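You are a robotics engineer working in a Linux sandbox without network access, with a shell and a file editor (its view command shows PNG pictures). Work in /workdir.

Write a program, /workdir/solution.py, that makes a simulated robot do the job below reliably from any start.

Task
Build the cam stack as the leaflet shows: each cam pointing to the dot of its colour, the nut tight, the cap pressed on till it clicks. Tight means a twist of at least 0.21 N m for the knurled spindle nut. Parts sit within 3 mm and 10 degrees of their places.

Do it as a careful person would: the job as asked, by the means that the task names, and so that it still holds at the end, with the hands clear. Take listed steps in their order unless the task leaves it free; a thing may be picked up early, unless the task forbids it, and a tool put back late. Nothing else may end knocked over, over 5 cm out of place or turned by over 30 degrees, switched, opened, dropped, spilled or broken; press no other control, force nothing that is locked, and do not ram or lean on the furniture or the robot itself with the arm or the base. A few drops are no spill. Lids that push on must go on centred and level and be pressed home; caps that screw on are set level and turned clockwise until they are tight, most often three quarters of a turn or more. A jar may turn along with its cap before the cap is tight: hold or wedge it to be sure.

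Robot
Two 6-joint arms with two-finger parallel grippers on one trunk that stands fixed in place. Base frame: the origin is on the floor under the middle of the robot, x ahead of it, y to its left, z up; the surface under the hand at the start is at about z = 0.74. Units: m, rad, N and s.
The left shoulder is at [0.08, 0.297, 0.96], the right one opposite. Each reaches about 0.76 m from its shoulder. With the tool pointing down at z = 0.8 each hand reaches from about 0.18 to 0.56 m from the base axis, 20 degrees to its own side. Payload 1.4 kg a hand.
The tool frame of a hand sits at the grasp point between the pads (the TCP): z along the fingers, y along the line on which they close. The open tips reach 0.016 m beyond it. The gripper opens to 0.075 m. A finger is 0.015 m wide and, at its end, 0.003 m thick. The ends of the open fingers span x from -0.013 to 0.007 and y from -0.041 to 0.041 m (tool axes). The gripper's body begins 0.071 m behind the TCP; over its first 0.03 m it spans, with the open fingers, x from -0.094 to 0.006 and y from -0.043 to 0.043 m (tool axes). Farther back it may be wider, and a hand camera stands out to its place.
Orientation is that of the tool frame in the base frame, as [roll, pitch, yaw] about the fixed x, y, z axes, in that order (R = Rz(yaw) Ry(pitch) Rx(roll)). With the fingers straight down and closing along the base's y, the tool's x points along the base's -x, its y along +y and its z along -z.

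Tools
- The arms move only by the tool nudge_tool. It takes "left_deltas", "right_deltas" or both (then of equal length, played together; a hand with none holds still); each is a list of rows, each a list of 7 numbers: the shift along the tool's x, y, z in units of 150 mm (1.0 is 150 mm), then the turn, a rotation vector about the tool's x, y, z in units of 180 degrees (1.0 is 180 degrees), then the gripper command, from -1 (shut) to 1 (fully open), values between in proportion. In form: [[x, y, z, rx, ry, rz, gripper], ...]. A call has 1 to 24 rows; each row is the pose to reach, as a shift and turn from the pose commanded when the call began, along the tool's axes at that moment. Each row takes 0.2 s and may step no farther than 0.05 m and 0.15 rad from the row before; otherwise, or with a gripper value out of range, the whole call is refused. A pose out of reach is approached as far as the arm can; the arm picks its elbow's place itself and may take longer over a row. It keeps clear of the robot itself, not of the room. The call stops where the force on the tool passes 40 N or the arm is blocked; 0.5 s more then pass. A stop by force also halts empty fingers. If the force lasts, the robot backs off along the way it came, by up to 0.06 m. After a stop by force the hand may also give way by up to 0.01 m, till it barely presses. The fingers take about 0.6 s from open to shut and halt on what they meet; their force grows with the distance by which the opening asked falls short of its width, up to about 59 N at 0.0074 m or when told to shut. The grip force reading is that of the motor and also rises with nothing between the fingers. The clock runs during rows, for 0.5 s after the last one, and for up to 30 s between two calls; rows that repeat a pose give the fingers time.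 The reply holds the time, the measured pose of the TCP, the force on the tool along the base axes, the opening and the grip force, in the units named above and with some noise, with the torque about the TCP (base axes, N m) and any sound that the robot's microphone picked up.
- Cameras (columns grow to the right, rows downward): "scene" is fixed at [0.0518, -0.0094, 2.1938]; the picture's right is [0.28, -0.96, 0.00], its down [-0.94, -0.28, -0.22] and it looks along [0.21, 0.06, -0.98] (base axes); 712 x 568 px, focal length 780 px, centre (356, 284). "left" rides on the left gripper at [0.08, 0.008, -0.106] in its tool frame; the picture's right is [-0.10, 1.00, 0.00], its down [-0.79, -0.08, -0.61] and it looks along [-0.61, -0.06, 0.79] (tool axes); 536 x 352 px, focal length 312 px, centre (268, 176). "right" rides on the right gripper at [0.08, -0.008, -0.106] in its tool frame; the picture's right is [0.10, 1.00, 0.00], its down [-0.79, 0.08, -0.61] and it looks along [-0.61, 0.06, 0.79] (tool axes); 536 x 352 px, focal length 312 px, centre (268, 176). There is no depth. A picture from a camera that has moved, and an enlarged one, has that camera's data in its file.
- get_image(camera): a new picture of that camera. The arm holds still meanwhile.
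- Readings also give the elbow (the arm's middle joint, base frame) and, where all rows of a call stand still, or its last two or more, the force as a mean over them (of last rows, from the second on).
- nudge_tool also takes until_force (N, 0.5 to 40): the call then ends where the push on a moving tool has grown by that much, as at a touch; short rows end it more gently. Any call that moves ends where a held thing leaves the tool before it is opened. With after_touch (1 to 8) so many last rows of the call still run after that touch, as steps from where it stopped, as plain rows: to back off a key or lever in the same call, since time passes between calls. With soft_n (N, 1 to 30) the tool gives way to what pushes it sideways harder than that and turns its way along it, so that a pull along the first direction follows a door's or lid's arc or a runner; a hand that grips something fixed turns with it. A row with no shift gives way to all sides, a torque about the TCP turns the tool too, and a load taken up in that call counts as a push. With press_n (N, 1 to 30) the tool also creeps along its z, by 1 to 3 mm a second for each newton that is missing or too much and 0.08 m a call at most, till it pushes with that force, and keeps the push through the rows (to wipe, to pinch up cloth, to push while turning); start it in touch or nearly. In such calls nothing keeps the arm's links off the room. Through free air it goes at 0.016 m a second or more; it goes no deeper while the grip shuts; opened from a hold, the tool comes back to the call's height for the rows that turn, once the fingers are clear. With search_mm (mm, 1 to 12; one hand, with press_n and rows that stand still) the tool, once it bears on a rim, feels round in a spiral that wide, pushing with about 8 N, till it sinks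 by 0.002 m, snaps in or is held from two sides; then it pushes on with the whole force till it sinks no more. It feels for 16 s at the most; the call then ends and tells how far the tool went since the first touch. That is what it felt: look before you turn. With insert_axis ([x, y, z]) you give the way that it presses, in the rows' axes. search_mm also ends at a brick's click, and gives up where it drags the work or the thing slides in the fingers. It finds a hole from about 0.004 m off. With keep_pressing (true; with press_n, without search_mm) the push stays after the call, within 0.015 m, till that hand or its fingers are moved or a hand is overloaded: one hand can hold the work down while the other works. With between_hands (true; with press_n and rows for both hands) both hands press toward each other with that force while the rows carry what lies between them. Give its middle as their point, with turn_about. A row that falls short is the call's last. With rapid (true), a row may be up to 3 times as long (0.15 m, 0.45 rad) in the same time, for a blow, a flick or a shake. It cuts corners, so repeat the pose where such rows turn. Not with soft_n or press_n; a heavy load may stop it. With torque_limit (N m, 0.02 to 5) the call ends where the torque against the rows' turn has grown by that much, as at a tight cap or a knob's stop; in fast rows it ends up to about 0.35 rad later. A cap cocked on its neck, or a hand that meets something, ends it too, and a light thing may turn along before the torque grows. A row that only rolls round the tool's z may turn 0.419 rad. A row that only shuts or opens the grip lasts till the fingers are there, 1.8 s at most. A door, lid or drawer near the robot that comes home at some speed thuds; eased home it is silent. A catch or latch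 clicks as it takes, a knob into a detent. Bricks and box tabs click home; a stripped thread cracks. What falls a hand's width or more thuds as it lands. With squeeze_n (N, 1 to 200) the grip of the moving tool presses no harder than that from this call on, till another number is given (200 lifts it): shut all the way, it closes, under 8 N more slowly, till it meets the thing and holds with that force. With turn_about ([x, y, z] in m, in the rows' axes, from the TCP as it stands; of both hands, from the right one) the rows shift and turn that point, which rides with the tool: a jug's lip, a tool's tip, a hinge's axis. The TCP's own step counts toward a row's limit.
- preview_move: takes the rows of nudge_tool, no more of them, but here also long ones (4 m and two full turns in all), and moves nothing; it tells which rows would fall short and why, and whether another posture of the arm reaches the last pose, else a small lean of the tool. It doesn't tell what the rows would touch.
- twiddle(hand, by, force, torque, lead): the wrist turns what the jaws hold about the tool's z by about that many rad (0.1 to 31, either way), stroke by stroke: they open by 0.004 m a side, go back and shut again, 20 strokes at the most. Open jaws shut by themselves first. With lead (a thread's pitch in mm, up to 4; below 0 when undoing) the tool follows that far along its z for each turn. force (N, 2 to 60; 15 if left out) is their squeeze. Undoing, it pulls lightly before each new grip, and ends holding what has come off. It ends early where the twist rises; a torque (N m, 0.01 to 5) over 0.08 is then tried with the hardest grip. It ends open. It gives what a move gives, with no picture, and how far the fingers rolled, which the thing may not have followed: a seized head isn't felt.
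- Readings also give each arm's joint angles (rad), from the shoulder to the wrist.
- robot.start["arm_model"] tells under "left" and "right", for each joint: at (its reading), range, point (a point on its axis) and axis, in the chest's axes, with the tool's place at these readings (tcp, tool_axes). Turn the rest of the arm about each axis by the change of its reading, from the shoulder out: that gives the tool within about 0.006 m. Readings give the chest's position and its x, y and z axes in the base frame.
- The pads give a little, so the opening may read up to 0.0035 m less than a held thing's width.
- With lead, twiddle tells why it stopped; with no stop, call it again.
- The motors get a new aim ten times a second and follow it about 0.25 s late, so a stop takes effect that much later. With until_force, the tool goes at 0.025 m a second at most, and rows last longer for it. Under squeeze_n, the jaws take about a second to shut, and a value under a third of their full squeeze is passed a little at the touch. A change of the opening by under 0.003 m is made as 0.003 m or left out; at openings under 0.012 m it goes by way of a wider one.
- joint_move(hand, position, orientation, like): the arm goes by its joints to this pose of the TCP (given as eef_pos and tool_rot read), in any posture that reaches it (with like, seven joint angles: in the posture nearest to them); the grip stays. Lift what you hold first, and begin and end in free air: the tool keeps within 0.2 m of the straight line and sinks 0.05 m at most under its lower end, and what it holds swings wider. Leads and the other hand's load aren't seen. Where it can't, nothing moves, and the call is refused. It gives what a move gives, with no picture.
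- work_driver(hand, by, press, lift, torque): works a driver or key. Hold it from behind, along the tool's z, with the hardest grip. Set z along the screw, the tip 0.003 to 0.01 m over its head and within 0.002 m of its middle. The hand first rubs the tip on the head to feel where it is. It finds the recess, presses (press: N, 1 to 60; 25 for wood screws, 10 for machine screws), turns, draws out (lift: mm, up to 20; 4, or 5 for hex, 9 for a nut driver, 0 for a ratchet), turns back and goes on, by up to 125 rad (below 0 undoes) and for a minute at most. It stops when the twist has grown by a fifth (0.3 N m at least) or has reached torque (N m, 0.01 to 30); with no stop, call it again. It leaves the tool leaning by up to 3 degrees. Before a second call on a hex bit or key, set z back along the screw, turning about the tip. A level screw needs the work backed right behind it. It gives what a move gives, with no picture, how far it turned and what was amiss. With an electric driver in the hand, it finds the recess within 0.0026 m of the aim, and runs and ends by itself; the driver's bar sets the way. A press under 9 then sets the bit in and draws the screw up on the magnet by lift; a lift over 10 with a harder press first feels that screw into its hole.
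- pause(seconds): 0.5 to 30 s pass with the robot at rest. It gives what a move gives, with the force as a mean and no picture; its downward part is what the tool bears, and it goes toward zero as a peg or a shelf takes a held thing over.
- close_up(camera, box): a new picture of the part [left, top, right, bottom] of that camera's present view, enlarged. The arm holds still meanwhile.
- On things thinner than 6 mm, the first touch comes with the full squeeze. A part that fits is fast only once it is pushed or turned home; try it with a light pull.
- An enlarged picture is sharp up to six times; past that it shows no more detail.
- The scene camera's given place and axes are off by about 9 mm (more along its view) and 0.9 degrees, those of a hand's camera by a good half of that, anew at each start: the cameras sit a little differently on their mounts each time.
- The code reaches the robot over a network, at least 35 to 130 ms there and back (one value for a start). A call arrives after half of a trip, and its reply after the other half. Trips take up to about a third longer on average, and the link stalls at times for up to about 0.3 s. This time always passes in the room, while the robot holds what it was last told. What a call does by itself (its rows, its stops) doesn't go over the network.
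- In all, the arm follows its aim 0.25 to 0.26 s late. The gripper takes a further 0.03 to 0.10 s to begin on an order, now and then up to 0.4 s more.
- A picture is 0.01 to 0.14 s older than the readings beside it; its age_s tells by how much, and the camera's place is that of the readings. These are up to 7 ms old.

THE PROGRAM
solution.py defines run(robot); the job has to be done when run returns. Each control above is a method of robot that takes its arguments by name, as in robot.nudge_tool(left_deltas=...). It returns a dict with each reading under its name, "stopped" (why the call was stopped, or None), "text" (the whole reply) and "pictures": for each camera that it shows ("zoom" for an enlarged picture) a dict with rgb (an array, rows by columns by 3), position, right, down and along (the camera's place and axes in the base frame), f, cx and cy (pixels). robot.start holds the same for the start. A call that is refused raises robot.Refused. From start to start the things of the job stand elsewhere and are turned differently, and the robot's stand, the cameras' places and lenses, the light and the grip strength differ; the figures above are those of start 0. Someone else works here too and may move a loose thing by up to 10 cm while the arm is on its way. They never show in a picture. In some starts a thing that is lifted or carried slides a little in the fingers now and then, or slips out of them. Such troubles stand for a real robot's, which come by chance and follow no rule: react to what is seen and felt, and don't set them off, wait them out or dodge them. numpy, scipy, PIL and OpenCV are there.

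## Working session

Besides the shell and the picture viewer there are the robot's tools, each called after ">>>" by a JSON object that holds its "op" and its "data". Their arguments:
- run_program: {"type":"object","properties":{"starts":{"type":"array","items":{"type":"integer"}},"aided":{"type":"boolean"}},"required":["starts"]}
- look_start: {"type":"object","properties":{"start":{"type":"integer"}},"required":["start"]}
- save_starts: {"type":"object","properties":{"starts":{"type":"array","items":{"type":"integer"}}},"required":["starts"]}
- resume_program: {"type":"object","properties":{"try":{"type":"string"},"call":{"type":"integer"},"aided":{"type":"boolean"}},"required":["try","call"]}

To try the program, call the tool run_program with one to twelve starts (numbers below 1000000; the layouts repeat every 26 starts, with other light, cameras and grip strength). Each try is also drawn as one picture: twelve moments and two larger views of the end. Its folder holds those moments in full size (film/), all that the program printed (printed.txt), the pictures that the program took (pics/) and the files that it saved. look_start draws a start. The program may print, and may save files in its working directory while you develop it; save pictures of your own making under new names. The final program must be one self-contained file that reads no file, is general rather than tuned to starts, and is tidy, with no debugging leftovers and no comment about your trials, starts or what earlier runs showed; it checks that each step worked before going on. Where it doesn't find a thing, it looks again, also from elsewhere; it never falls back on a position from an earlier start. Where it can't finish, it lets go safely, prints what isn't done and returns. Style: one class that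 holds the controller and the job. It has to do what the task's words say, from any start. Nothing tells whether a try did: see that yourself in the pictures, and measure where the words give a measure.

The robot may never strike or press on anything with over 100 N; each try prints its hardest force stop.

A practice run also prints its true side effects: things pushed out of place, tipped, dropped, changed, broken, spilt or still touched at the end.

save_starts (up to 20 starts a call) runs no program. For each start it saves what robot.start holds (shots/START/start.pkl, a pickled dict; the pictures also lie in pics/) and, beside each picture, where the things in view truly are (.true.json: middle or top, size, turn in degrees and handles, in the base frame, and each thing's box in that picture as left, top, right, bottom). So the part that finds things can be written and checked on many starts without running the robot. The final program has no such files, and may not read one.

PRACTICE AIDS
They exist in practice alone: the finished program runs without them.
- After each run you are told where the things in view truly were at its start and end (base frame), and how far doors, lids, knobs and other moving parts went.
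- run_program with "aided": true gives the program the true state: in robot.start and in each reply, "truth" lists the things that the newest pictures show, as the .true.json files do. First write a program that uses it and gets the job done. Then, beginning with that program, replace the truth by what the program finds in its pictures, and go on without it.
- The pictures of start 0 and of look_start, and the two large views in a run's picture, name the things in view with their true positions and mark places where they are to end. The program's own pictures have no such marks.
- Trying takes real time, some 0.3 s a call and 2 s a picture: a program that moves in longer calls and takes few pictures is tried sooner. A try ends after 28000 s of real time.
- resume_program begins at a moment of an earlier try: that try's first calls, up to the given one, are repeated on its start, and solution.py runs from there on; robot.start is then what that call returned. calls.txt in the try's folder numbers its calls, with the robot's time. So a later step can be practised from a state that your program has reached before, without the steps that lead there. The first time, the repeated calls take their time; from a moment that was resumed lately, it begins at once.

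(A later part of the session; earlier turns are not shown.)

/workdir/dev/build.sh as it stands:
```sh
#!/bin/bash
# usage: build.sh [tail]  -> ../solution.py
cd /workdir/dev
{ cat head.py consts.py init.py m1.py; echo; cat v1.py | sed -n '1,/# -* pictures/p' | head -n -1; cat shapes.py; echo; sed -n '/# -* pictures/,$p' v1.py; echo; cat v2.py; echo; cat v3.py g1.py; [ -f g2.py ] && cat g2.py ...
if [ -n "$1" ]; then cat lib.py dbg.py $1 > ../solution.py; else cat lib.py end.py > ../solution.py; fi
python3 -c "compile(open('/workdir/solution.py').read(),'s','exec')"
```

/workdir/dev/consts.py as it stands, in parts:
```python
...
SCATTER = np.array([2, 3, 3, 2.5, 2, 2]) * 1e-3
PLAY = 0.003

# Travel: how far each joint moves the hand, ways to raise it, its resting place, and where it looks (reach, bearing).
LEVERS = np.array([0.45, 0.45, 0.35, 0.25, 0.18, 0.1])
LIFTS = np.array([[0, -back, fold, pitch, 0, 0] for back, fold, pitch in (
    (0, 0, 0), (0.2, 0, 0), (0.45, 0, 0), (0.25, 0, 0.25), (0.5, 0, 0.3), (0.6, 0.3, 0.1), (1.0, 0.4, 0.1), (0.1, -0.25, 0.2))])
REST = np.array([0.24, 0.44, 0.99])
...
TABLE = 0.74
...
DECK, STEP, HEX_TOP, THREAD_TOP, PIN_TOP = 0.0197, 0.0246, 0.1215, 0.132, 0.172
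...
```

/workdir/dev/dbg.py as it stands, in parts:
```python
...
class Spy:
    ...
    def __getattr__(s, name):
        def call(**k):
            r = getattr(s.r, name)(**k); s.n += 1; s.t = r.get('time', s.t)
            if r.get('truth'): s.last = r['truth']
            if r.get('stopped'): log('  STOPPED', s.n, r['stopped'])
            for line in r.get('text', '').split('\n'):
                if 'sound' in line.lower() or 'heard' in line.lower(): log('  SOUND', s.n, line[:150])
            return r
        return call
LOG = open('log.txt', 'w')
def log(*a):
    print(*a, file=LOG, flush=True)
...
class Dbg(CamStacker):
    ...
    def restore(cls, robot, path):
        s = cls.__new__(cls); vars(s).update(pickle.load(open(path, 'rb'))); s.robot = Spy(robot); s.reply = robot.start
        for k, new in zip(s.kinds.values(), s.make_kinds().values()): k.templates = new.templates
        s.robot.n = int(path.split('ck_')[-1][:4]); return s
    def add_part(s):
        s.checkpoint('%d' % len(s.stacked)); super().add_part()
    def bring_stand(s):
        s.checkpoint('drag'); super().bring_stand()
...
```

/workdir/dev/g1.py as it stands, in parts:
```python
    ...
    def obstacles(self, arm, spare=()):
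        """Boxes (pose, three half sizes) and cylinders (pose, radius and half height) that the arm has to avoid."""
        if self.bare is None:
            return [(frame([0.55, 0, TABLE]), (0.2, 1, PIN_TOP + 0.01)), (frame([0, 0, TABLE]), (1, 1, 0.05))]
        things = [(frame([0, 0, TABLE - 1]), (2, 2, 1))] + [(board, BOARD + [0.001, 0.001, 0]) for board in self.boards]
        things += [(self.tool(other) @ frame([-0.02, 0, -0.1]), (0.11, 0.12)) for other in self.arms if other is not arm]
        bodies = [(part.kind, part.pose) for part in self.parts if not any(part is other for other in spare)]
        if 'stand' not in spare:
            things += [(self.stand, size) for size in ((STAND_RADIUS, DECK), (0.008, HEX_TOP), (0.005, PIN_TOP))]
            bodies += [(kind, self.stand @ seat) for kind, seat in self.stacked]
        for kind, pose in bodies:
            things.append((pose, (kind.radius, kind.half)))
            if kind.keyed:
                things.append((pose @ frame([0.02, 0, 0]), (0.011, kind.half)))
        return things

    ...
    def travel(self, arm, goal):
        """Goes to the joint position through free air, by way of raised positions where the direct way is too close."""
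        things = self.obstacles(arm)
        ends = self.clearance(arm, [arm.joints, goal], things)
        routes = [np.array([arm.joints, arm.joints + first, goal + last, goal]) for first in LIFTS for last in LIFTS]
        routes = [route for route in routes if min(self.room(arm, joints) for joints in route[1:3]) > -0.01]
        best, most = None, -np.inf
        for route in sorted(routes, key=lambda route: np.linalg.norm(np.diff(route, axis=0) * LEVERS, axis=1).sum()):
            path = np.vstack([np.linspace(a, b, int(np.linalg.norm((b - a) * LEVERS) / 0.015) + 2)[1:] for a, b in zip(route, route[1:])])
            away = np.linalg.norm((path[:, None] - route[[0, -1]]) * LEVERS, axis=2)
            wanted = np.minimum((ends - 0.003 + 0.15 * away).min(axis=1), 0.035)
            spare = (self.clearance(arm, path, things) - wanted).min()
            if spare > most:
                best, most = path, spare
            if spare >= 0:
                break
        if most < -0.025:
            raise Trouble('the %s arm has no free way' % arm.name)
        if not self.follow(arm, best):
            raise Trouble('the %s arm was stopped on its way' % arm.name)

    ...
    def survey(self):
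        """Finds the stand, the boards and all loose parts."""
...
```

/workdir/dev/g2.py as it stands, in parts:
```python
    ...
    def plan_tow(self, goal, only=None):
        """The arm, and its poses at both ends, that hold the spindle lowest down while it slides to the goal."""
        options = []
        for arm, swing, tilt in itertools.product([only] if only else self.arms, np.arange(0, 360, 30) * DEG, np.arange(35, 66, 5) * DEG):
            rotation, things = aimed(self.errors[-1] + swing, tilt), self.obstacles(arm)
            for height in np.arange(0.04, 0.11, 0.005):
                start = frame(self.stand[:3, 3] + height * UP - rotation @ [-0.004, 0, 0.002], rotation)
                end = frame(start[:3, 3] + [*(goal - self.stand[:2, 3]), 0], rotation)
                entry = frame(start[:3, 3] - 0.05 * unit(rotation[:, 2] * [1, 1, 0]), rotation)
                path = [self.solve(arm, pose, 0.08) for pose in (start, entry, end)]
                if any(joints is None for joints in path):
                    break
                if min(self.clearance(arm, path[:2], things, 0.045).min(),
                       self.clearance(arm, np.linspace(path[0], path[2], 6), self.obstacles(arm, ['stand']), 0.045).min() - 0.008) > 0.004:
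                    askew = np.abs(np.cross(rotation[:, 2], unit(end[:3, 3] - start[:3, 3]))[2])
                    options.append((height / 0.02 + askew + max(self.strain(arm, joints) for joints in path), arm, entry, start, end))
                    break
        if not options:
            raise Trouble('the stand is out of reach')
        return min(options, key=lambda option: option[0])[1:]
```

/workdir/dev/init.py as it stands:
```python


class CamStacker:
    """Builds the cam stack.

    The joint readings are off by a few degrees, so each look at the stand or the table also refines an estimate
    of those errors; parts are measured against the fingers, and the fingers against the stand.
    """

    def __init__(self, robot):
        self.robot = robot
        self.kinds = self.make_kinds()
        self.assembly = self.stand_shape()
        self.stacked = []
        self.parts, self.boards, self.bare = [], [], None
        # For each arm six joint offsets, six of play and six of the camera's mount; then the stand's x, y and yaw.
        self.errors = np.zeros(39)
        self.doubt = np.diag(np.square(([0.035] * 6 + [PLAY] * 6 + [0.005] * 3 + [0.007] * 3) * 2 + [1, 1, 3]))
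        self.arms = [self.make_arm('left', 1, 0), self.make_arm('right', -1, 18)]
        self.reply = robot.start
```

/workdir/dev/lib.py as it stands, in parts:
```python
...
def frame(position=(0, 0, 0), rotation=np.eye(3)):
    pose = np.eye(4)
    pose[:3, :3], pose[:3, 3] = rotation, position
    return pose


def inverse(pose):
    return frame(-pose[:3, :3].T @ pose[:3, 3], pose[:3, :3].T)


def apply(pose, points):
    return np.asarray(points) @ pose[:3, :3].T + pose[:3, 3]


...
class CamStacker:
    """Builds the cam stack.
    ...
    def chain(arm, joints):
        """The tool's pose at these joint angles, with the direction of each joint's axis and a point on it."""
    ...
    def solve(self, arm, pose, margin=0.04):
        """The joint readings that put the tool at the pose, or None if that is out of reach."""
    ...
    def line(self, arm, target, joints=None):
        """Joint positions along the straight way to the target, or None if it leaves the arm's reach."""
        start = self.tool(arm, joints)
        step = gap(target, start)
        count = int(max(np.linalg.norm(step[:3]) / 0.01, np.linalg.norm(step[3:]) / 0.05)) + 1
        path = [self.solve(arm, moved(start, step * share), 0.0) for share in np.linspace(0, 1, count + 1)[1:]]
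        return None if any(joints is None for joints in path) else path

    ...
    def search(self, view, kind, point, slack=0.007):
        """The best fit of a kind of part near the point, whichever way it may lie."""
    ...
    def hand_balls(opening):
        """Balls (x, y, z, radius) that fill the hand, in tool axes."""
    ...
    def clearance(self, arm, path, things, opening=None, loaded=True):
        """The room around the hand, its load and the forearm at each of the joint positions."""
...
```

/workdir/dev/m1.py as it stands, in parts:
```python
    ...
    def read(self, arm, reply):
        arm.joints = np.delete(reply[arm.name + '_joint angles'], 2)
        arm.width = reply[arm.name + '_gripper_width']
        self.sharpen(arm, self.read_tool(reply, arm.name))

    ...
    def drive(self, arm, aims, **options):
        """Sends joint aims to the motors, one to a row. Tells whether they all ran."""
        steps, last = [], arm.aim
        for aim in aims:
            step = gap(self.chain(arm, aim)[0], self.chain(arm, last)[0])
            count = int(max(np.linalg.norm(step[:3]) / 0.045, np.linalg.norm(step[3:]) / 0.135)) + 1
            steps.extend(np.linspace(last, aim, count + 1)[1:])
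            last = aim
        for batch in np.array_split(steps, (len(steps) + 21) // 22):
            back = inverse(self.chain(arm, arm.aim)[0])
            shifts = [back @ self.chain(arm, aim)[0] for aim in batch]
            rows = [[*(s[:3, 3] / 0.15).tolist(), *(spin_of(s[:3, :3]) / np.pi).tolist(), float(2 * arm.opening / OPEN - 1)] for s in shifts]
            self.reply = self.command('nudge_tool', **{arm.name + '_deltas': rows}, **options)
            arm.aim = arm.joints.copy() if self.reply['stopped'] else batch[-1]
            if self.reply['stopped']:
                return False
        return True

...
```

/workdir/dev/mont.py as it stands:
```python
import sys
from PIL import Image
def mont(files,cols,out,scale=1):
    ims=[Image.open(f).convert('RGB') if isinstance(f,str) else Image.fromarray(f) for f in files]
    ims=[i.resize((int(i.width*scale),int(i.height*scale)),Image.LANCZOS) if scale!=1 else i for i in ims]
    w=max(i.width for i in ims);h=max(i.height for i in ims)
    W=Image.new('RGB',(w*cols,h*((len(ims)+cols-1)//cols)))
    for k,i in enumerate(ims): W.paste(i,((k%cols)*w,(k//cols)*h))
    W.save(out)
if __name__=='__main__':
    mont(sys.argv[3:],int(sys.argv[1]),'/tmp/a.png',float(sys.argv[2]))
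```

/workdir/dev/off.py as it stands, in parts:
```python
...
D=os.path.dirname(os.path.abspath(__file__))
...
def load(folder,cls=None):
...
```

>>> {"op": "run_program", "data": {"starts": [6], "aided": true}}

```text
start 6: the program ran to its end; ended at 73 s after 500 calls; force stops 0; side effects: none; picture: runs/018_start6/film.png
truly, at the start (base frame, m): spindle stand middle [0.522, -0.103, 0.826], turned 68.0 degrees; red cam middle [0.553, 0.272, 0.762], turned 72.0 degrees; brass spacer ring middle [0.457, -0.216, 0.762], turned -137.0 degrees; white cam middle [0.486, 0.198, 0.762], turned 138.0 degrees; brass spacer ring middle [0.374, -0.286, 0.744], turned -106.0 degrees; green cam middle [0.414, 0.179, 0.762], turned -120.0 degrees; brass spacer ring middle [0.402, -0.469, 0.744], turned 73.0 degrees; yellow cam middle [0.561, 0.182, 0.762], turned 21.0 degrees; brass spacer ring middle [0.627, -0.244, 0.744], turned 94.0 degrees; blue cam middle [0.551, 0.356, 0.762], turned 47.0 degrees; brass spacer ring middle [0.427, -0.421, 0.762], turned -36.0 degrees; orange cam middle [0.373, 0.313, 0.744], turned 59.0 degrees; bronze bearing sleeve middle [0.452, -0.367, 0.765], turned 9.0 degrees; knurled spindle nut middle [0.55, -0.351, 0.765], turned -90.0 degrees; black spindle cap middle [0.518, -0.434, 0.769], turned -146.0 degrees; black parts board middle [0.51, -0.32, 0.749], turned -90.0 degrees
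truly, at the end (base frame, m): spindle stand middle [0.522, -0.103, 0.826], turned 68.0 degrees; red cam middle [0.553, 0.272, 0.762], turned 72.0 degrees; brass spacer ring middle [0.457, -0.216, 0.762], turned -137.0 degrees; white cam middle [0.486, 0.198, 0.762], turned 138.0 degrees; brass spacer ring middle [0.374, -0.286, 0.744], turned -106.0 degrees; green cam middle [0.414, 0.179, 0.762], turned -120.0 degrees; brass spacer ring middle [0.402, -0.469, 0.744], turned 73.0 degrees; yellow cam middle [0.561, 0.182, 0.762], turned 21.0 degrees; brass spacer ring middle [0.627, -0.244, 0.744], turned 94.0 degrees; blue cam middle [0.551, 0.356, 0.762], turned 47.0 degrees; brass spacer ring middle [0.427, -0.421, 0.762], turned -36.0 degrees; orange cam middle [0.373, 0.313, 0.744], turned 59.0 degrees; bronze bearing sleeve middle [0.452, -0.367, 0.765], turned 9.0 degrees; knurled spindle nut middle [0.55, -0.351, 0.765], turned -90.0 degrees; black spindle cap middle [0.518, -0.434, 0.769], turned -146.0 degrees; black parts board middle [0.51, -0.32, 0.749], turned -90.0 degrees
every row is in reach
every row is in reach
left hand would fall short: row 21, 22, 23, 24 (row 21: the arm would meet the robot's body; short by 0.007 m and 0.035 rad; no clear posture reaches the last pose from here)
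every row is in reach
```

```bash
cd /workdir/dev; cat > o8.py <<'EOF'
from off import *
import re, collections
out, js = pickle.load(open('/workdir/runs/018_start6/probe.pkl','rb'))
c = collections.Counter(); rows=[]
for name, path, text in out:
    m = re.search(r'\(row (\d+): ([^;)]*)', text)
    c[m.group(2) if m else text[:30]] += 1
    arm = Record(sign=1 if name=='left' else -1)
    k = int(m.group(1))-1 if m else 24
    for i in range(0, k): rows.append((arm, path[i], 0))
    if m and 'body' in m.group(2): rows.append((arm, path[k], 1))
print(c)
P=[];Y=[]
for arm,q,y in rows:
    pose,ax,pts = CamStacker.chain(arm,q)
    p=np.array([pts[2],pts[3],pts[4],apply(pose,[-0.044,0,-0.1]),apply(pose,[0.08,0,-0.106]),pose[:3,3]])*[1,arm.sign,1]
    P.append(p);Y.append(y)
P=np.array(P);Y=np.array(Y); pickle.dump((rows,P,Y),open('/tmp/body.pkl','wb'))
im=np.full((2*420,3*420,3),255,np.uint8)
def px(a,b,k,r): return (int(k*420+a),int(r*420+b))
for k,i in enumerate((0,1,2)):
    for p,y in sorted(zip(P[:,i].tolist(),Y),key=lambda t:t[1]):
        col=(0,0,255) if y else (200,170,120)
        cv2.circle(im,px(100+p[0]*800,330-p[1]*800,k,0),2 if y else 1,col,-1)
        if p[1]<0.16: cv2.circle(im,px(100+p[0]*800,400-(p[2]-0.8)*800,k,1),2 if y else 1,col,-1)
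    for v in np.arange(-0.1,0.41,0.1):
        cv2.line(im,px(100+v*800,0,k,0),px(100+v*800,840,k,0),(0,0,0) if abs(v)<.01 else (220,220,220));cv2.line(im,px(0,330-v*800,k,0),px(420,330-v*800,k,0),(0,0,0) if abs(v)<.01 else (220,220,220))
        cv2.line(im,px(0,400-(v+.1)*800,k,1),px(420,400-(v+.1)*800,k,1),(220,220,220))
cv2.imwrite('/tmp/a.png',im)
EOF
python3 o8.py
```

```text
Counter({'every row is in reach': 247, "the arm would meet the robot's body": 222, 'the arm would meet the other arm': 25, 'joint 6 at its end (1 is at the shoulder': 4, "the arm can't take that pose from this posture": 1, 'joint 4 at its end (1 is at the shoulder': 1})
```

View /tmp/a.png

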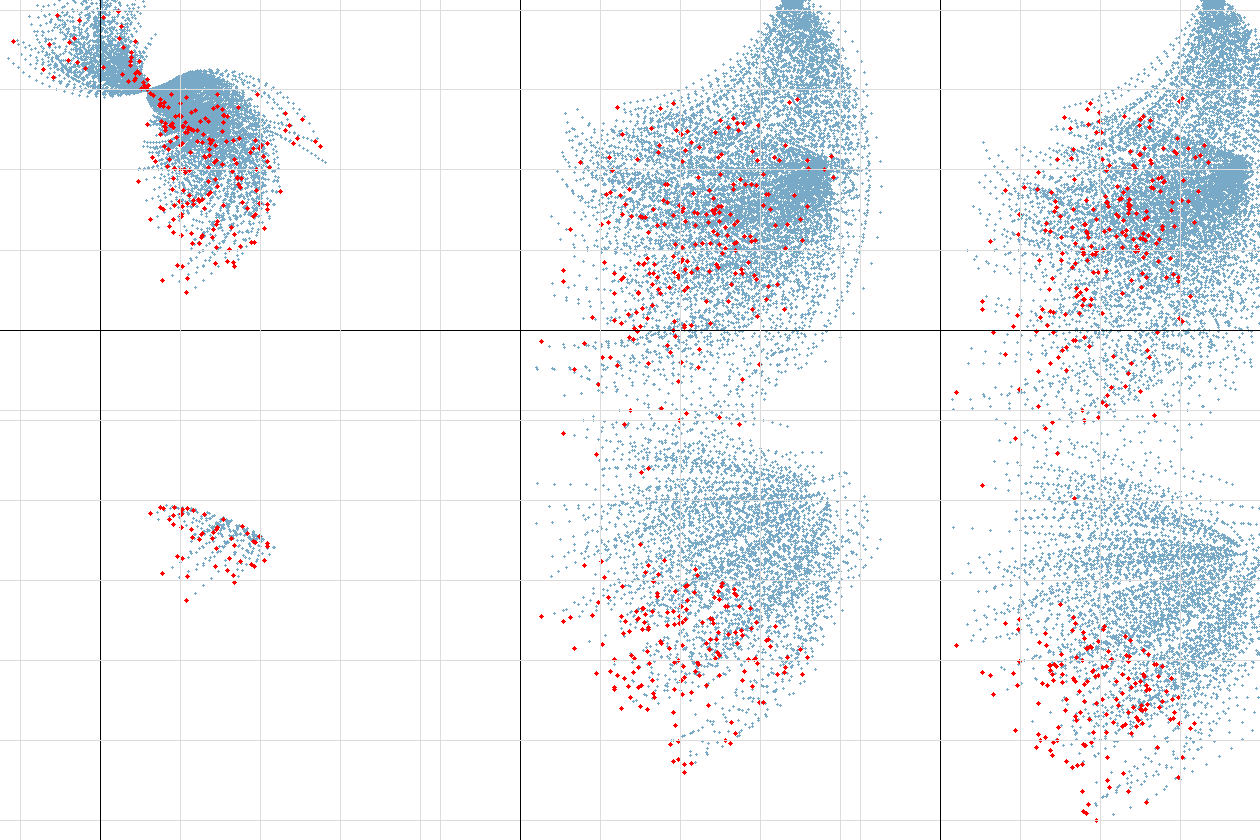

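```bash
cd /workdir/dev; cat > o9.py <<'EOF'
from off import *
rows,P,Y=pickle.load(open('/tmp/body.pkl','rb'))
from scipy.optimize import minimize
# candidate points
names=['elbow','fore','wrist','palm','hand','cam','tcp']
A=np.stack([P[:,0],(P[:,0]+P[:,1])/2,P[:,1],P[:,2],P[:,3],P[:,4],P[:,5]],1)
def dist(A,xf,w,zt,r):
    b=np.stack([A[...,0]-xf,np.abs(A[...,1])-w,A[...,2]-zt],-1)
    return (np.linalg.norm(np.maximum(b,0),axis=-1)+np.minimum(b.max(-1),0))-r
def loss(p):
    d=dist(A,p[0],p[1],p[2],p[3:]).min(1)
    return np.sum(np.where(Y,np.maximum(d,0),np.maximum(-d,0))**1.0*np.where(Y,3,1))
best=None
for s in range(6):
    rng=np.random.default_rng(s)
    r=minimize(loss,np.r_[0.08,0.15,0.95,[0.05]*7]+rng.normal(0,.02,10),method='Powell',options=dict(maxiter=20))
    print(r.fun,r.x)
    if best is None or r.fun<best.fun: best=r
p=best.x; D=dist(A,p[0],p[1],p[2],p[3:]); d=D.min(1)
print(np.percentile(d[Y==1],[0,10,50,90,95,100]),np.percentile(d[Y==0],[0,.1,1,5]),np.bincount(D.argmin(1)[Y==1]))
for i in np.argsort(-d*Y)[:10]: print(d[i],A[i,[0,2,3,4,5,6]].round(2).tolist())
EOF
python3 o9.py
```

```text
5.785171373233942 [ 0.1242  2.7353  0.8338 -3.4659 -3.4787  0.0912 -2.8732  0.1167  0.0605  0.0734]
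6.774326720016919 [ 0.1284  2.7544  0.839   0.2928 -0.5945  0.083  -0.6233  0.114  -4.1301  0.07  ]
7.726166600514428 [ 0.1188  2.7275  0.8291 -3.9527 -3.8678  0.099  -4.0881  0.1281 -4.1317  0.0796]
8.364090243774267 [ 0.0996  2.6868  0.81    0.3179 -0.6605  0.1781 -0.6919 -0.6561  0.0906  0.1068]
5.051335191159976 [ 0.139   2.7344  0.8436  0.2794 -0.3717  0.0716 -0.3514  0.1004  0.0438  0.0578]
8.97104224540908 [ 0.0968  2.7114  0.8089 -3.5746 -3.5603  0.1807 -3.5941 -3.5987  0.0926  0.1113]
[-0.0587 -0.0351 -0.0085  0.0092  0.0239  0.0997] [-0.0437 -0.0267 -0.0081  0.017 ] [  9   0   2   0  69  27 115]
0.09973591875457549 [[0.06, 0.31, 1.22], [0.05, 0.06, 1.28], [0.05, 0.03, 1.22], [0.09, 0.0, 1.17], [-0.01, -0.05, 1.12], [0.12, -0.06, 1.08]]
0.0874895130226944 [[0.08, 0.28, 1.22], [0.25, 0.15, 1.09], [0.23, 0.17, 1.02], [0.25, 0.22, 0.99], [0.14, 0.27, 0.99], [0.25, 0.32, 0.94]]
0.07029487312264603 [[0.03, 0.35, 1.21], [0.15, 0.14, 1.14], [0.15, 0.14, 1.07], [0.19, 0.16, 1.02], [0.11, 0.25, 1.0], [0.22, 0.23, 0.94]]
0.06388075623717332 [[-0.04, 0.36, 1.19], [0.17, 0.23, 1.15], [0.2, 0.21, 1.08], [0.23, 0.2, 1.02], [0.13, 0.25, 0.97], [0.24, 0.2, 0.91]]
0.0518880017160893 [[-0.02, 0.33, 1.2], [0.21, 0.25, 1.13], [0.19, 0.26, 1.06], [0.18, 0.3, 1.01], [0.13, 0.38, 1.08], [0.15, 0.39, 0.95]]
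0.05146613710532458 [[-0.06, 0.32, 1.18], [0.19, 0.28, 1.19], [0.19, 0.28, 1.12], [0.19, 0.29, 1.05], [0.08, 0.35, 1.06], [0.14, 0.32, 0.95]]
0.049705638560098075 [[-0.06, 0.36, 1.17], [0.16, 0.25, 1.16], [0.16, 0.25, 1.08], [0.18, 0.29, 1.03], [0.22, 0.38, 1.11], [0.22, 0.37, 0.97]]
0.047515617730303814 [[0.07, 0.28, 1.22], [0.19, 0.11, 1.09], [0.18, 0.12, 1.01], [0.22, 0.16, 0.97], [0.12, 0.24, 0.98], [0.23, 0.25, 0.91]]
0.034043310663929766 [[-0.04, 0.34, 1.19], [0.2, 0.25, 1.17], [0.2, 0.25, 1.1], [0.21, 0.24, 1.03], [0.09, 0.29, 1.03], [0.18, 0.26, 0.93]]
0.032286015602899246 [[0.0, 0.39, 1.19], [0.14, 0.18, 1.18], [0.14, 0.17, 1.1], [0.14, 0.17, 1.04], [0.07, 0.27, 1.03], [0.12, 0.2, 0.93]]
```

```bash
cd /workdir/dev; cat > o9.py <<'EOF'
from off import *
rows,P,Y=pickle.load(open('/tmp/body.pkl','rb'))
from scipy.optimize import minimize
balls=CamStacker.hand_balls(0.075); balls=np.vstack([balls[[0,1,4,5,40,41,60,61]],balls[-17:]])
keep=[i for i in range(len(Y)) if Y[i] or P[i,2:,0].min()<0.24]
A=[]
for i in keep:
    arm,q,y=rows[i]
    pose,ax,pts=CamStacker.chain(arm,q)
    A.append(np.vstack([apply(pose,balls[:,:3]),pts[3],pts[4]])*[1,arm.sign,1])
A=np.array(A);Y=Y[keep];R=np.r_[balls[:,3],0.045,0.045]
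print(A.shape)
def box(A,xf,w,zt):
    b=np.stack([A[...,0]-xf,np.abs(A[...,1])-w,A[...,2]-zt],-1)
    return (np.linalg.norm(np.maximum(b,0),axis=-1)+np.minimum(b.max(-1),0))
def cyl(A,x,y,r,zt):
    b=np.stack([np.hypot(A[...,0]-x,A[...,1]-y)-r,A[...,2]-zt],-1)
    return (np.linalg.norm(np.maximum(b,0),axis=-1)+np.minimum(b.max(-1),0))
def dist(p): return np.stack([(box(A,*p[:3])-R).min(1),(cyl(A,0.06,0.3,*p[3:5])-R).min(1),(cyl(A,p[5],0,p[6],3)-R).min(1)],1)
def loss(p):
    d=dist(p).min(1)
    return np.sum(np.where(Y,np.maximum(d,0),np.maximum(-d,0))*np.where(Y,2,1))
r=minimize(loss,np.r_[0.16,0.45,0.88,0.06,1.0,-0.05,0.05],method='Nelder-Mead',options=dict(maxfev=900,initial_simplex=np.r_[0.16,0.45,0.88,0.06,1.0,-0.05,0.05]+np.vstack([np.zeros(7),np.eye(7)*.02])))
print(r.fun,r.x)
D=dist(r.x);d=D.min(1)
print(np.percentile(d[Y==1],[0,10,50,90,95,100]),np.percentile(d[Y==0],[0,.1,1,5]),np.bincount(D.argmin(1)[Y==1]))
for i in np.argsort(-d*Y)[:6]: print(D[i],rows[keep[i]][1],P[keep[i],[0,2,3,4,5]].round(2).tolist())
arm=Record(sign=-1)
for q in ([1.23,0.8,1.68,0.74,2.62,1.7],[1.23,0.75,1.68,0.78,2.62,1.7],[0.99,0.46,2.62,-0.86,2.09,0.30]):
    pose,ax,pts=CamStacker.chain(arm,np.array(q));A=(np.vstack([apply(pose,balls[:,:3]),pts[3],pts[4]])*[1,-1,1])[None];print(dist(r.x))
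EOF
python3 o9.py
```

```text
(7229, 27, 3)
1.5151028718965032 [ 0.1666  0.4691  0.8628  0.0686  0.999  -0.0515  0.0435]
[-0.0578 -0.024  -0.0069  0.0067  0.0097  0.0198] [-0.0414 -0.0204 -0.0034  0.0118] [191  28   3]
[0.0198 0.1227 0.0953] [ 1.3226  0.3039  2.5023 -0.7924  1.5865 -1.7267] [[0.08, 0.2, 1.21], [0.13, 0.01, 0.97], [0.15, -0.05, 0.94], [0.27, -0.02, 0.96], [0.22, -0.13, 0.9]]
[0.0179 0.1427 0.0356] [ 1.4647  0.27    2.2213  0.5063  2.5516 -0.823 ] [[0.07, 0.21, 1.21], [0.09, 0.0, 0.98], [0.15, 0.01, 0.95], [0.18, 0.1, 1.01], [0.24, 0.04, 0.91]]
[0.0176 0.0644 0.0758] [1.3268 0.4215 2.1041 1.1208 2.5348 0.7473] [[0.09, 0.18, 1.2], [0.13, 0.03, 0.97], [0.18, 0.06, 0.94], [0.1, 0.15, 0.92], [0.22, 0.14, 0.88]]
[0.054  0.0157 0.1658] [ 1.0163 -0.497   2.3707  1.2088  1.5934  0.0765] [[0.0, 0.39, 1.19], [0.14, 0.17, 1.1], [0.14, 0.17, 1.04], [0.07, 0.27, 1.03], [0.12, 0.2, 0.93]]
[0.0143 0.1339 0.095 ] [ 1.2855  0.2044  2.4339 -0.1641  2.0732 -0.8053] [[0.08, 0.23, 1.22], [0.14, 0.02, 0.97], [0.18, -0.0, 0.93], [0.23, 0.11, 0.91], [0.26, -0.0, 0.85]]
[0.014  0.0857 0.1951] [ 0.8451 -0.093   2.6082  0.4689  1.8343 -1.082 ] [[0.06, 0.3, 1.22], [0.19, 0.15, 0.99], [0.21, 0.15, 0.92], [0.25, 0.27, 0.95], [0.25, 0.2, 0.83]]
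[[0.0008 0.2877 0.1557]]
[[0.0009 0.2867 0.1549]]
[[0.0121 0.0986 0.1677]]
```

```bash
cd /workdir/dev; python3 - <<'EOF'
import re
def sub(f,a,b,n=1):
    s=open(f).read(); assert s.count(a)>=1,(f,a); open(f,'w').write(s.replace(a,b) if n==0 else s.replace(a,b,n))
sub('consts.py',"PLAY = 0.003\n","""PLAY = 0.003

# The robot's own body, with a margin: its trunk, its shoulders and its mast, as (pose, half sizes).
BODY = [(frame(), (0.182, 0.49, 0.88)), (frame([0.06, 0.3, 0]), (0.08, 1.01)), (frame([0.06, -0.3, 0]), (0.08, 1.01)),
        (frame([-0.05, 0, 0]), (0.06, 3))]
""")
sub('g1.py',"return [(frame([0.55, 0, TABLE]), (0.2, 1, PIN_TOP + 0.01)), (frame([0, 0, TABLE]), (1, 1, 0.05))]","return [(frame([0.55, 0, TABLE]), (0.2, 1, PIN_TOP + 0.01)), (frame([0, 0, TABLE]), (1, 1, 0.05))] + BODY")
sub('g1.py',"for board in self.boards]\n        things += [(self.tool","for board in self.boards] + BODY\n        things += [(self.tool")
sub('m1.py',"""            arm.aim = arm.joints.copy() if self.reply['stopped'] else batch[-1]
            if self.reply['stopped']:
                return False
""","""            if self.reply['stopped'] or 'out of reach' in self.reply['text'] and np.abs(arm.joints - batch[-1]).max() > 0.05:
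                arm.aim = arm.joints.copy()
                return False
            arm.aim = batch[-1]
""")
sub('g1.py',"if most < -0.025:","if most < -0.012:")
sub('dbg.py',"            for line in r.get('text', '').split('\\n'):\n","            for line in r.get('text', '').split('\\n'):\n                if 'out of reach' in line: log('  REACH', s.n, line[:200])\n")
EOF
cat > s2.py <<'EOF'
def run(robot):
    t0 = time.time()
    J = Dbg(Spy(robot))
    try:
        J.survey()
        J.bring_stand()
        while len(J.stacked) < 11: J.add_part()
    except Exception:
        print(traceback.format_exc()[-700:])
    print('stacked', len(J.stacked), 'real %.0f' % (time.time() - t0))
EOF
cat > mk.sh <<'EOF'
#!/bin/bash
# usage: mk.sh checkpoint-file 'python body'
cd /workdir/dev
cat > s3.py <<EOT
def run(robot):
    t0 = time.time()
    J = Dbg.restore(robot, '$(readlink -f $1)')
    try:
        $2
    except Exception:
        print(traceback.format_exc()[-700:])
    print('stacked', len(J.stacked), 'real %.0f' % (time.time() - t0))
EOT
./build.sh s3.py
EOF
chmod +x mk.sh; ./mk.sh ../runs/015_start6/ck_0048_drag.pkl 'J.bring_stand(); [J.add_part() for _ in range(11)]'
```

```text
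(no output)
```

>>> {"op": "resume_program", "data": {"try": "015_start6", "call": 48, "aided": true}}

```text
start 6: the program ran to its end; ended at 94 s after 12 calls; force stops 0; side effects: none; picture: runs/019_start6/film.png
truly, at the start (base frame, m): spindle stand middle [0.522, -0.103, 0.826], turned 68.0 degrees; red cam middle [0.553, 0.272, 0.762], turned 72.0 degrees; brass spacer ring middle [0.457, -0.216, 0.762], turned -137.0 degrees; white cam middle [0.486, 0.198, 0.762], turned 138.0 degrees; brass spacer ring middle [0.374, -0.286, 0.744], turned -106.0 degrees; green cam middle [0.414, 0.179, 0.762], turned -120.0 degrees; brass spacer ring middle [0.402, -0.469, 0.744], turned 73.0 degrees; yellow cam middle [0.561, 0.182, 0.762], turned 21.0 degrees; brass spacer ring middle [0.627, -0.244, 0.744], turned 94.0 degrees; blue cam middle [0.551, 0.356, 0.762], turned 47.0 degrees; brass spacer ring middle [0.427, -0.421, 0.762], turned -36.0 degrees; orange cam middle [0.373, 0.313, 0.744], turned 59.0 degrees; bronze bearing sleeve middle [0.452, -0.367, 0.765], turned 9.0 degrees; knurled spindle nut middle [0.55, -0.351, 0.765], turned -90.0 degrees; black spindle cap middle [0.518, -0.434, 0.769], turned -146.0 degrees; black parts board middle [0.51, -0.32, 0.749], turned -90.0 degrees
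truly, at the end (base frame, m): spindle stand middle [0.371, 0.001, 0.826], turned 66.0 degrees; red cam middle [0.553, 0.272, 0.762], turned 72.0 degrees; brass spacer ring middle [0.457, -0.216, 0.762], turned -137.0 degrees; white cam middle [0.486, 0.198, 0.762], turned 138.0 degrees; brass spacer ring middle [0.374, -0.286, 0.744], turned -106.0 degrees; green cam middle [0.414, 0.179, 0.762], turned -120.0 degrees; brass spacer ring middle [0.402, -0.469, 0.744], turned 73.0 degrees; yellow cam middle [0.561, 0.182, 0.762], turned 21.0 degrees; brass spacer ring middle [0.627, -0.244, 0.744], turned 94.0 degrees; blue cam middle [0.551, 0.356, 0.762], turned 47.0 degrees; brass spacer ring middle [0.427, -0.421, 0.762], turned -36.0 degrees; orange cam middle [0.373, 0.313, 0.744], turned 59.0 degrees; bronze bearing sleeve middle [0.452, -0.367, 0.765], turned 9.0 degrees; knurled spindle nut middle [0.55, -0.351, 0.765], turned -90.0 degrees; black spindle cap middle [0.518, -0.434, 0.769], turned -146.0 degrees; black parts board middle [0.505, 0.263, 0.749], turned -87.0 degrees
d
    s.checkpoint('drag'); super().bring_stand()
                          ~~~~~~~~~~~~~~~~~~~^^
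  File "solution.py", line 1431, in bring_stand
    self.check_stand(arm)
    ~~~~~~~~~~~~~~~~^^^^^
  File "solution.py", line 1417, in check_stand
    if not (self.face(arm, self.stand[:3, 3] + 0.03 * UP, 0.27) and self.see_stand(arm) or self.study_stand(arm, self.scan(arm))):
            ~~~~~~~~~^^^^^^^^^^^^^^^^^^^^^^^^^^^^^^^^^^^^^^^^^^
  File "solution.py", line 1164, in face
    self.travel(arm, joints)
    ~~~~~~~~~~~^^^^^^^^^^^^^
  File "solution.py", line 1135, in travel
    raise Trouble('the %s arm was stopped on its way' % arm.name)
RuntimeError: the right arm was stopped on its way

stacked 0 real 31
```

```bash
cd /workdir/dev; cat > ed.py <<'EOF'
def sub(f,a,b,n=1):
    f='/workdir/dev/'+f
    s=open(f).read(); assert s.count(a)>=1,(f,a); open(f,'w').write(s.replace(a,b) if n==0 else s.replace(a,b,n))
EOF
python3 - <<'EOF'
from ed import sub
sub('g2.py',"""                path = [self.solve(arm, pose, 0.08) for pose in (start, entry, end)]
""","""                path = [self.solve(arm, pose, 0.08) for pose in (start, entry, end, end @ inverse(start) @ entry)]
""")
sub('g2.py',"self.clearance(arm, np.linspace(path[0], path[2], 6), self.obstacles","self.clearance(arm, [*np.linspace(path[0], path[2], 6), path[3]], self.obstacles")
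EOF
cat ../runs/019_start6/log.txt; ./mk.sh ../runs/015_start6/ck_0048_drag.pkl 'J.bring_stand(); [J.add_part() for _ in range(11)]'
```

```text
  50    learn right stand 0.77/0.91 [-0.1 -0.8 0.8|0.0 -0.1 -0.0] 
  50  tow right [ 517.3 -119.9] [360.  -4.]
  52    learn right stand 0.71/0.94 [-3.8 2.2 0.1|0.4 -0.4 0.4] 
  59  towed [368.9  -7.7]
  REACH 60 right hand out of reach, approached as far as the arm can: row 1 (row 1: the arm would meet the robot's body; short by 0.023 m and 0.035 rad)
  60   ASTRAY 21 [ 25.8   3.7  36.  -34.4  61.9  98.3] ['time: 93.5', "right hand out of reach, approached as far as the arm can: row 1 (row 1: the arm would meet the robot's body; short by 0.023 m and 0.035 rad)", "right joints allow a turn about the tool's z of: [0.349, 0.0]"]
```

>>> {"op": "resume_program", "data": {"try": "015_start6", "call": 48, "aided": true}}

```text
start 6: the program ran to its end; ended at 347 s after 159 calls; force stops 0; side effects: none; picture: runs/020_start6/film.png
truly, at the start (base frame, m): spindle stand middle [0.522, -0.103, 0.826], turned 68.0 degrees; red cam middle [0.553, 0.272, 0.762], turned 72.0 degrees; brass spacer ring middle [0.457, -0.216, 0.762], turned -137.0 degrees; white cam middle [0.486, 0.198, 0.762], turned 138.0 degrees; brass spacer ring middle [0.374, -0.286, 0.744], turned -106.0 degrees; green cam middle [0.414, 0.179, 0.762], turned -120.0 degrees; brass spacer ring middle [0.402, -0.469, 0.744], turned 73.0 degrees; yellow cam middle [0.561, 0.182, 0.762], turned 21.0 degrees; brass spacer ring middle [0.627, -0.244, 0.744], turned 94.0 degrees; blue cam middle [0.551, 0.356, 0.762], turned 47.0 degrees; brass spacer ring middle [0.427, -0.421, 0.762], turned -36.0 degrees; orange cam middle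 [0.373, 0.313, 0.744], turned 59.0 degrees; bronze bearing sleeve middle [0.452, -0.367, 0.765], turned 9.0 degrees; knurled spindle nut middle [0.55, -0.351, 0.765], turned -90.0 degrees; black spindle cap middle [0.518, -0.434, 0.769], turned -146.0 degrees; black parts board middle [0.51, -0.32, 0.749], turned -90.0 degrees
truly, at the end (base frame, m): spindle stand middle [0.376, 0.002, 0.826], turned 66.0 degrees; red cam middle [0.383, 0.002, 0.768], turned 6.0 degrees; white cam middle [0.373, 0.007, 0.786], turned 126.0 degrees; brass spacer ring middle [0.376, 0.002, 0.795], turned -48.0 degrees; green cam middle [0.414, 0.179, 0.762], turned -120.0 degrees; brass spacer ring middle [0.402, -0.469, 0.744], turned 73.0 degrees; yellow cam middle [0.561, 0.182, 0.762], turned 21.0 degrees; brass spacer ring middle [0.627, -0.244, 0.744], turned 94.0 degrees; blue cam middle [0.551, 0.356, 0.762], turned 47.0 degrees; brass spacer ring middle [0.427, -0.421, 0.762], turned -36.0 degrees; orange cam middle [0.373, 0.313, 0.744], turned 59.0 degrees; bronze bearing sleeve middle [0.452, -0.367, 0.765], turned 9.0 degrees; knurled spindle nut middle [0.55, -0.351, 0.765], turned -90.0 degrees; black spindle cap middle [0.518, -0.434, 0.769], turned -146.0 degrees; black parts board middle [0.505, 0.263, 0.749], turned -87.0 degrees; black parts board middle [0.51, -0.32, 0.749], turned -90.0 degrees
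Traceback (most recent call last):
  File "solution.py", line 1786, in run
    J.bring_stand(); [J.add_part() for _ in range(11)]
                      ~~~~~~~~~~^^
  File "solution.py", line 1731, in add_part
    s.checkpoint('%d' % len(s.stacked)); super().add_part()
                                         ~~~~~~~~~~~~~~~~^^
  File "solution.py", line 1668, in add_part
    arm = self.fetch()
  File "solution.py", line 1512, in fetch
    raise Trouble('the %s could not be picked up' % ORDER[len(self.stacked)])
RuntimeError: the green could not be picked up

stacked 4 real 310
```

```bash
cd /workdir/runs/020_start6; cut -c1-150 log.txt; ls | head -100 | tr '\n' ' '
```

```text
  50    learn right stand 0.78/0.91 [-0.1 -0.8 0.8|0.0 -0.1 -0.0] 
  50  tow right [ 517.3 -119.9] [360.  -4.]
  53    learn right stand 0.62/0.98 [-1.0 0.9 -2.4|-0.0 0.5 0.2] 
  60  towed [369.5 -12.2]
  62    learn right stand 0.76/1.00 [4.8 2.2 2.9|0.3 -0.1 -1.4] 
  65   identify cam 0.77 ring 0.40 sleeve 0.40 nut 0.40 cap 0.00 [ 4.3 -2.1 -0.6] tilt 2
  65    learn left table 0.79/1.00 [0.0 0.0 -2.8|0.0 0.0 0.0] 
  67   identify cam 0.77 ring 0.31 sleeve 0.38 nut 0.37 cap 0.00 [ 0.5 -0.4 -0.1] tilt 1
  67    learn left table 0.78/1.00 [0.0 0.0 -1.8|0.0 0.0 0.0] 
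  68  pick cam left cost 1.8 tilt 13 [561.  244.9 762.9]
  70    refit cam 0.85 [-0.4 3.0 -0.2|-0.4 1.5 -0.2]
  70    learn left table 0.85/1.00 [0.0 0.0 -0.1|0.0 0.0 0.0] 
  78  picked True width 34.7 [ 3.1  0.  13.7]
  79    refit cam 0.72 [0.0 -0.3 0.4|-0.4 -0.0 -0.3]
  79  place red left slant 14 [ 3.2 -0.2 13.2]
  81    refit cam 0.77 [0.7 -0.4 -0.7|-0.3 -0.6 0.9]
  81    learn left stand 0.70/0.43 [2.4 0.8 0.7|0.0 0.2 -0.4] 
  86    refit cam 0.77 [0.2 -0.2 -0.4|0.1 -0.6 0.4]
  86    learn left stand 0.70/0.46 [0.4 -0.5 0.2|-0.0 0.1 -0.2] 
  87   lined [0.6 -0.2 -1.8|-0.2 -0.3 -0.2]
  88   lowered True calls 1 to 131.0 [0.8 -0.9 1.3|-0.3 -0.3 0.2]
  89    refit cam 0.69 [-0.2 0.1 0.2|0.5 0.8 -1.2]
  89    learn left stand 0.70/0.57 [-0.2 0.5 0.2|0.2 0.2 0.0] 
  91   lined [0.0 -0.4 -1.8|0.6 0.8 -0.4]
  92   lowered True calls 1 to 99.7 [1.4 -0.8 2.8|-0.0 -0.3 0.0]
  97    learn left stand 0.70/0.97 [-2.4 -0.5 1.4|-0.0 0.2 -0.5] 
  98 SEATED red 0.79 [0.6 -0.6 -0.8|0.1 0.7 -0.5]
 101   identify cam 0.25 ring 0.73 sleeve 0.47 nut 0.32 cap 0.00 [-5.4  2.9 -0.8] tilt 1
 101    learn right table 0.74/1.00 [0.0 0.0 -0.8|0.0 0.0 0.0] 
 102  pick ring right cost 1.7 tilt 8 [ 444.2 -228.8  762.7]
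 104    refit ring 0.84 [0.2 -0.6 -0.5|0.5 -0.0 0.6]
 104    learn right table 0.84/1.00 [0.0 0.0 -0.4|0.0 0.0 0.0] 
 109  picked True width 22.5 [ 3.1  0.  13.7]
 110    refit ring 0.87 [0.3 -0.1 0.3|0.0 -0.2 -0.3]
 110  place ring right slant 8 [ 2.7  0.1 13.4]
 112    refit ring 0.87 [0.2 0.3 -0.3|-0.0 -0.0 0.2]
 112    learn right stand 0.74/0.58 [1.2 2.8 1.4|0.3 -0.2 0.2] 
 114   lined [0.6 -0.4 -1.4|0.2 0.5 0.1]
 115   lowered True calls 1 to 131.0 [0.7 1.6 0.7|0.2 -0.5 -0.2]
 116    refit ring 0.74 [-0.0 0.0 0.0|0.2 -0.3 0.2]
 116    learn right stand 0.78/0.55 [-1.4 -0.4 0.8|0.0 0.0 0.0] 
 120   lined [0.2 0.2 -0.5|0.2 -0.0 -2.4]
 121   lowered True calls 1 to 101.6 [-0.8 1.0 0.3|0.1 0.1 0.4]
 126    learn right stand 0.75/1.00 [-0.6 -0.5 1.4|-0.0 0.0 0.1] 
 127 SEATED ring 0.84 [-0.4 -0.0 0.4|0.2 -0.3 -0.0]
 130   identify cam 0.64 ring 0.32 sleeve 0.44 nut 0.39 cap 0.24 [ 0.3 -2.1 -0.4] tilt 0
 130    learn left table 0.66/1.00 [0.0 0.0 -0.7|0.0 0.0 0.0] 
 131  pick cam left cost 1.7 tilt 12 [494.9 174.3 762.6]
 133    refit cam 0.85 [0.3 0.0 -1.2|0.2 0.2 0.0]
 133    learn left table 0.85/1.00 [0.0 0.0 -1.3|0.0 0.0 0.0] 
 139  picked True width 34.5 [ 3.8  0.  13.6]
 140    refit cam 0.66 [1.0 -0.8 -0.1|-0.0 -0.3 -0.5]
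 140  place white left slant 12 [ 2.6 -0.1 14. ]
 142    refit cam 0.80 [0.4 -0.5 -0.7|-0.7 -0.2 -0.0]
 142    learn left stand 0.68/0.45 [0.7 -1.3 0.0|-0.1 -0.0 -0.1] 
 147   lined [-0.6 0.3 -0.0|-0.4 0.3 -0.1]
 148   lowered True calls 1 to 131.0 [-1.3 -0.3 0.7|-0.1 -0.0 -0.0]
 149    refit cam 0.65 [0.1 -0.1 -0.4|0.2 0.1 -0.0]
 149    learn left stand 0.72/0.49 [-0.7 0.1 0.6|0.1 0.0 -0.1] 
 151   lined [-0.1 0.4 2.1|-0.4 0.4 0.1]
 152   lowered True calls 1 to 99.5 [0.4 -0.7 1.4|-0.1 -0.3 -0.1]
 157    learn left stand 0.62/0.98 [-1.4 -0.0 1.5|0.0 0.2 -0.2] 
 158 SEATED white 0.84 [0.3 -0.4 0.1|0.2 0.4 -0.1]
 161   identify cam 0.27 ring 0.74 sleeve 0.49 nut 0.26 cap 0.01 [-4.4  5.5 -0.3] tilt 1
 161    learn right table 0.76/1.00 [0.0 0.0 -2.9|0.0 0.0 0.0] 
 162  pick ring right cost 1.6 tilt 5 [ 357.6 -294.1  744.7]
 164    refit ring 0.82 [-0.3 -2.4 -1.0|-0.0 1.1 -0.1]
 164    learn right table 0.82/1.00 [0.0 0.0 -0.9|0.0 0.0 0.0] 
 169  picked True width 22.5 [ 3.6  0.  14. ]
 170    refit ring 0.85 [-0.5 0.7 1.1|-0.2 0.3 1.1]
 170  place ring right slant 5 [ 4.4  0.  12.9]
 172    refit ring 0.89 [0.3 0.1 -0.4|0.1 -0.3 -0.1]
 172    learn right stand 0.68/0.52 [1.9 1.8 0.8|0.1 0.1 -0.1] 
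 177    refit ring 0.88 [0.1 -0.1 -0.1|0.0 -0.0 -0.1]
 177    learn right stand 0.67/0.51 [0.5 -0.4 0.4|-0.1 0.2 -0.1] 
 177   lined [-0.7 -0.1 -0.9|0.3 0.7 -0.2]
 178   lowered True calls 1 to 131.0 [-0.3 0.7 -1.3|-0.2 0.1 0.0]
 179    refit ring 0.64 [0.0 -0.1 -0.0|0.0 -0.0 -0.1]
 179    learn right stand 0.76/0.47 [-2.2 1.2 1.1|0.0 -0.1 0.3] 
 181   lined [0.3 0.1 -1.6|0.2 0.6 -0.8]
 182   lowered True calls 1 to 102.3 [-0.6 0.1 -0.5|-0.0 -0.1 0.3]
 187    learn right stand 0.77/1.00 [-0.8 1.2 1.3|0.3 -0.0 0.1] 
 188 SEATED ring 0.83 [-0.1 0.1 0.2|0.2 -0.1 0.0]
 191   identify cam 0.65 ring 0.36 sleeve 0.38 nut 0.35 cap 0.02 [ 4.2 -3.6  8.2] tilt 24
 191    learn left table 0.79/1.00 [0.0 0.0 -16.5|0.0 0.0 0.0] 
 193   identify cam 0.84 ring 0.45 sleeve 0.40 nut 0.37 cap 0.01 [ 0.7  2.7 -8.5] tilt 0
 193    learn left table 0.84/1.00 [0.0 0.0 0.9|0.0 0.0 0.0] 
 195   identify cam 0.53 ring 0.36 sleeve 0.28 nut 0.35 cap 0.01 [-3.3 -2.1 10.8] tilt 29
 195    learn left table 0.71/1.00 [0.0 0.0 -18.2|0.0 0.0 0.0] 
 197   identify cam 0.77 ring 0.38 sleeve 0.44 nut 0.35 cap 0.01 [  2.3   2.3 -11. ] tilt 0
 197    learn left table 0.80/1.00 [0.0 0.0 3.1|0.0 0.0 0.0] 
 199   identify cam 0.55 ring 0.30 sleeve 0.31 nut 0.30 cap 0.01 [-4.4 -2.6 11.1] tilt 29
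 199    learn left table 0.70/1.00 [0.0 0.0 -16.7|0.0 0.0 0.0] 
 201   identify cam 0.76 ring 0.37 sleeve 0.37 nut 0.39 cap 0.01 [  2.6   2.7 -11.1] tilt 0
 201    learn left table 0.78/1.00 [0.0 0.0 2.8|0.0 0.0 0.0] 
 203   identify cam 0.55 ring 0.33 sleeve 0.29 nut 0.31 cap 0.01 [-3.8 -3.  10.9] tilt 28
 203    learn left table 0.69/1.00 [0.0 0.0 -16.4|0.0 0.0 0.0] 
 205   identify cam 0.74 ring 0.28 sleeve 0.41 nut 0.37 cap 0.01 [  2.1   3.  -10.9] tilt 0
 205    learn left table 0.77/1.00 [0.0 0.0 3.6|0.0 0.0 0.0] 
 207   identify cam 0.55 ring 0.29 sleeve 0.36 nut 0.30 cap 0.01 [-3.6 -3.1 11.1] tilt 30
 207    learn left table 0.68/1.00 [0.0 0.0 -15.8|0.0 0.0 0.0] 
calls.txt ck_0048_drag.pkl ck_0062_0.pkl ck_0098_1.pkl ck_0127_2.pkl ck_0158_3.pkl ck_0188_4.pkl d0050_stand.jpg d0053_stand.jpg d0062_stand.jpg d0065_ident.jpg d0067_ident.jpg d0070_refit.jpg d0079_refit.jpg d0081_refit.jpg d0081_stand.jpg d0086_refit.jpg d0086_stand.jpg d0089_refit.jpg d0089_stand.jpg d0097_stand.jpg d0098_seat.jpg d0101_ident.jpg d0104_refit.jpg d0110_refit.jpg d0112_refit.jpg d0112_stand.jpg d0116_refit.jpg d0116_stand.jpg d0126_stand.jpg d0127_seat.jpg d0130_ident.jpg d0133_refit.jpg d0140_refit.jpg d0142_refit.jpg d0142_stand.jpg d0149_refit.jpg d0149_stand.jpg d0157_stand.jpg d0158_seat.jpg d0161_ident.jpg d0164_refit.jpg d0170_refit.jpg d0172_refit.jpg d0172_stand.jpg d0177_refit.jpg d0177_stand.jpg d0179_refit.jpg d0179_stand.jpg d0187_stand.jpg d0188_seat.jpg d0191_ident.jpg d0193_ident.jpg d0195_ident.jpg d0197_ident.jpg d0199_ident.jpg d0201_ident.jpg d0203_ident.jpg d0205_ident.jpg d0207_ident.jpg film film.png log.txt pics printed.txt solution.py 
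```

```bash
cd /workdir/runs/020_start6; python3 ../../dev/mont.py 3 0.8 d0191_ident.jpg d0193_ident.jpg d0195_ident.jpg d0179_stand.jpg d0187_stand.jpg d0188_seat.jpg
```

```text
(no output)
```

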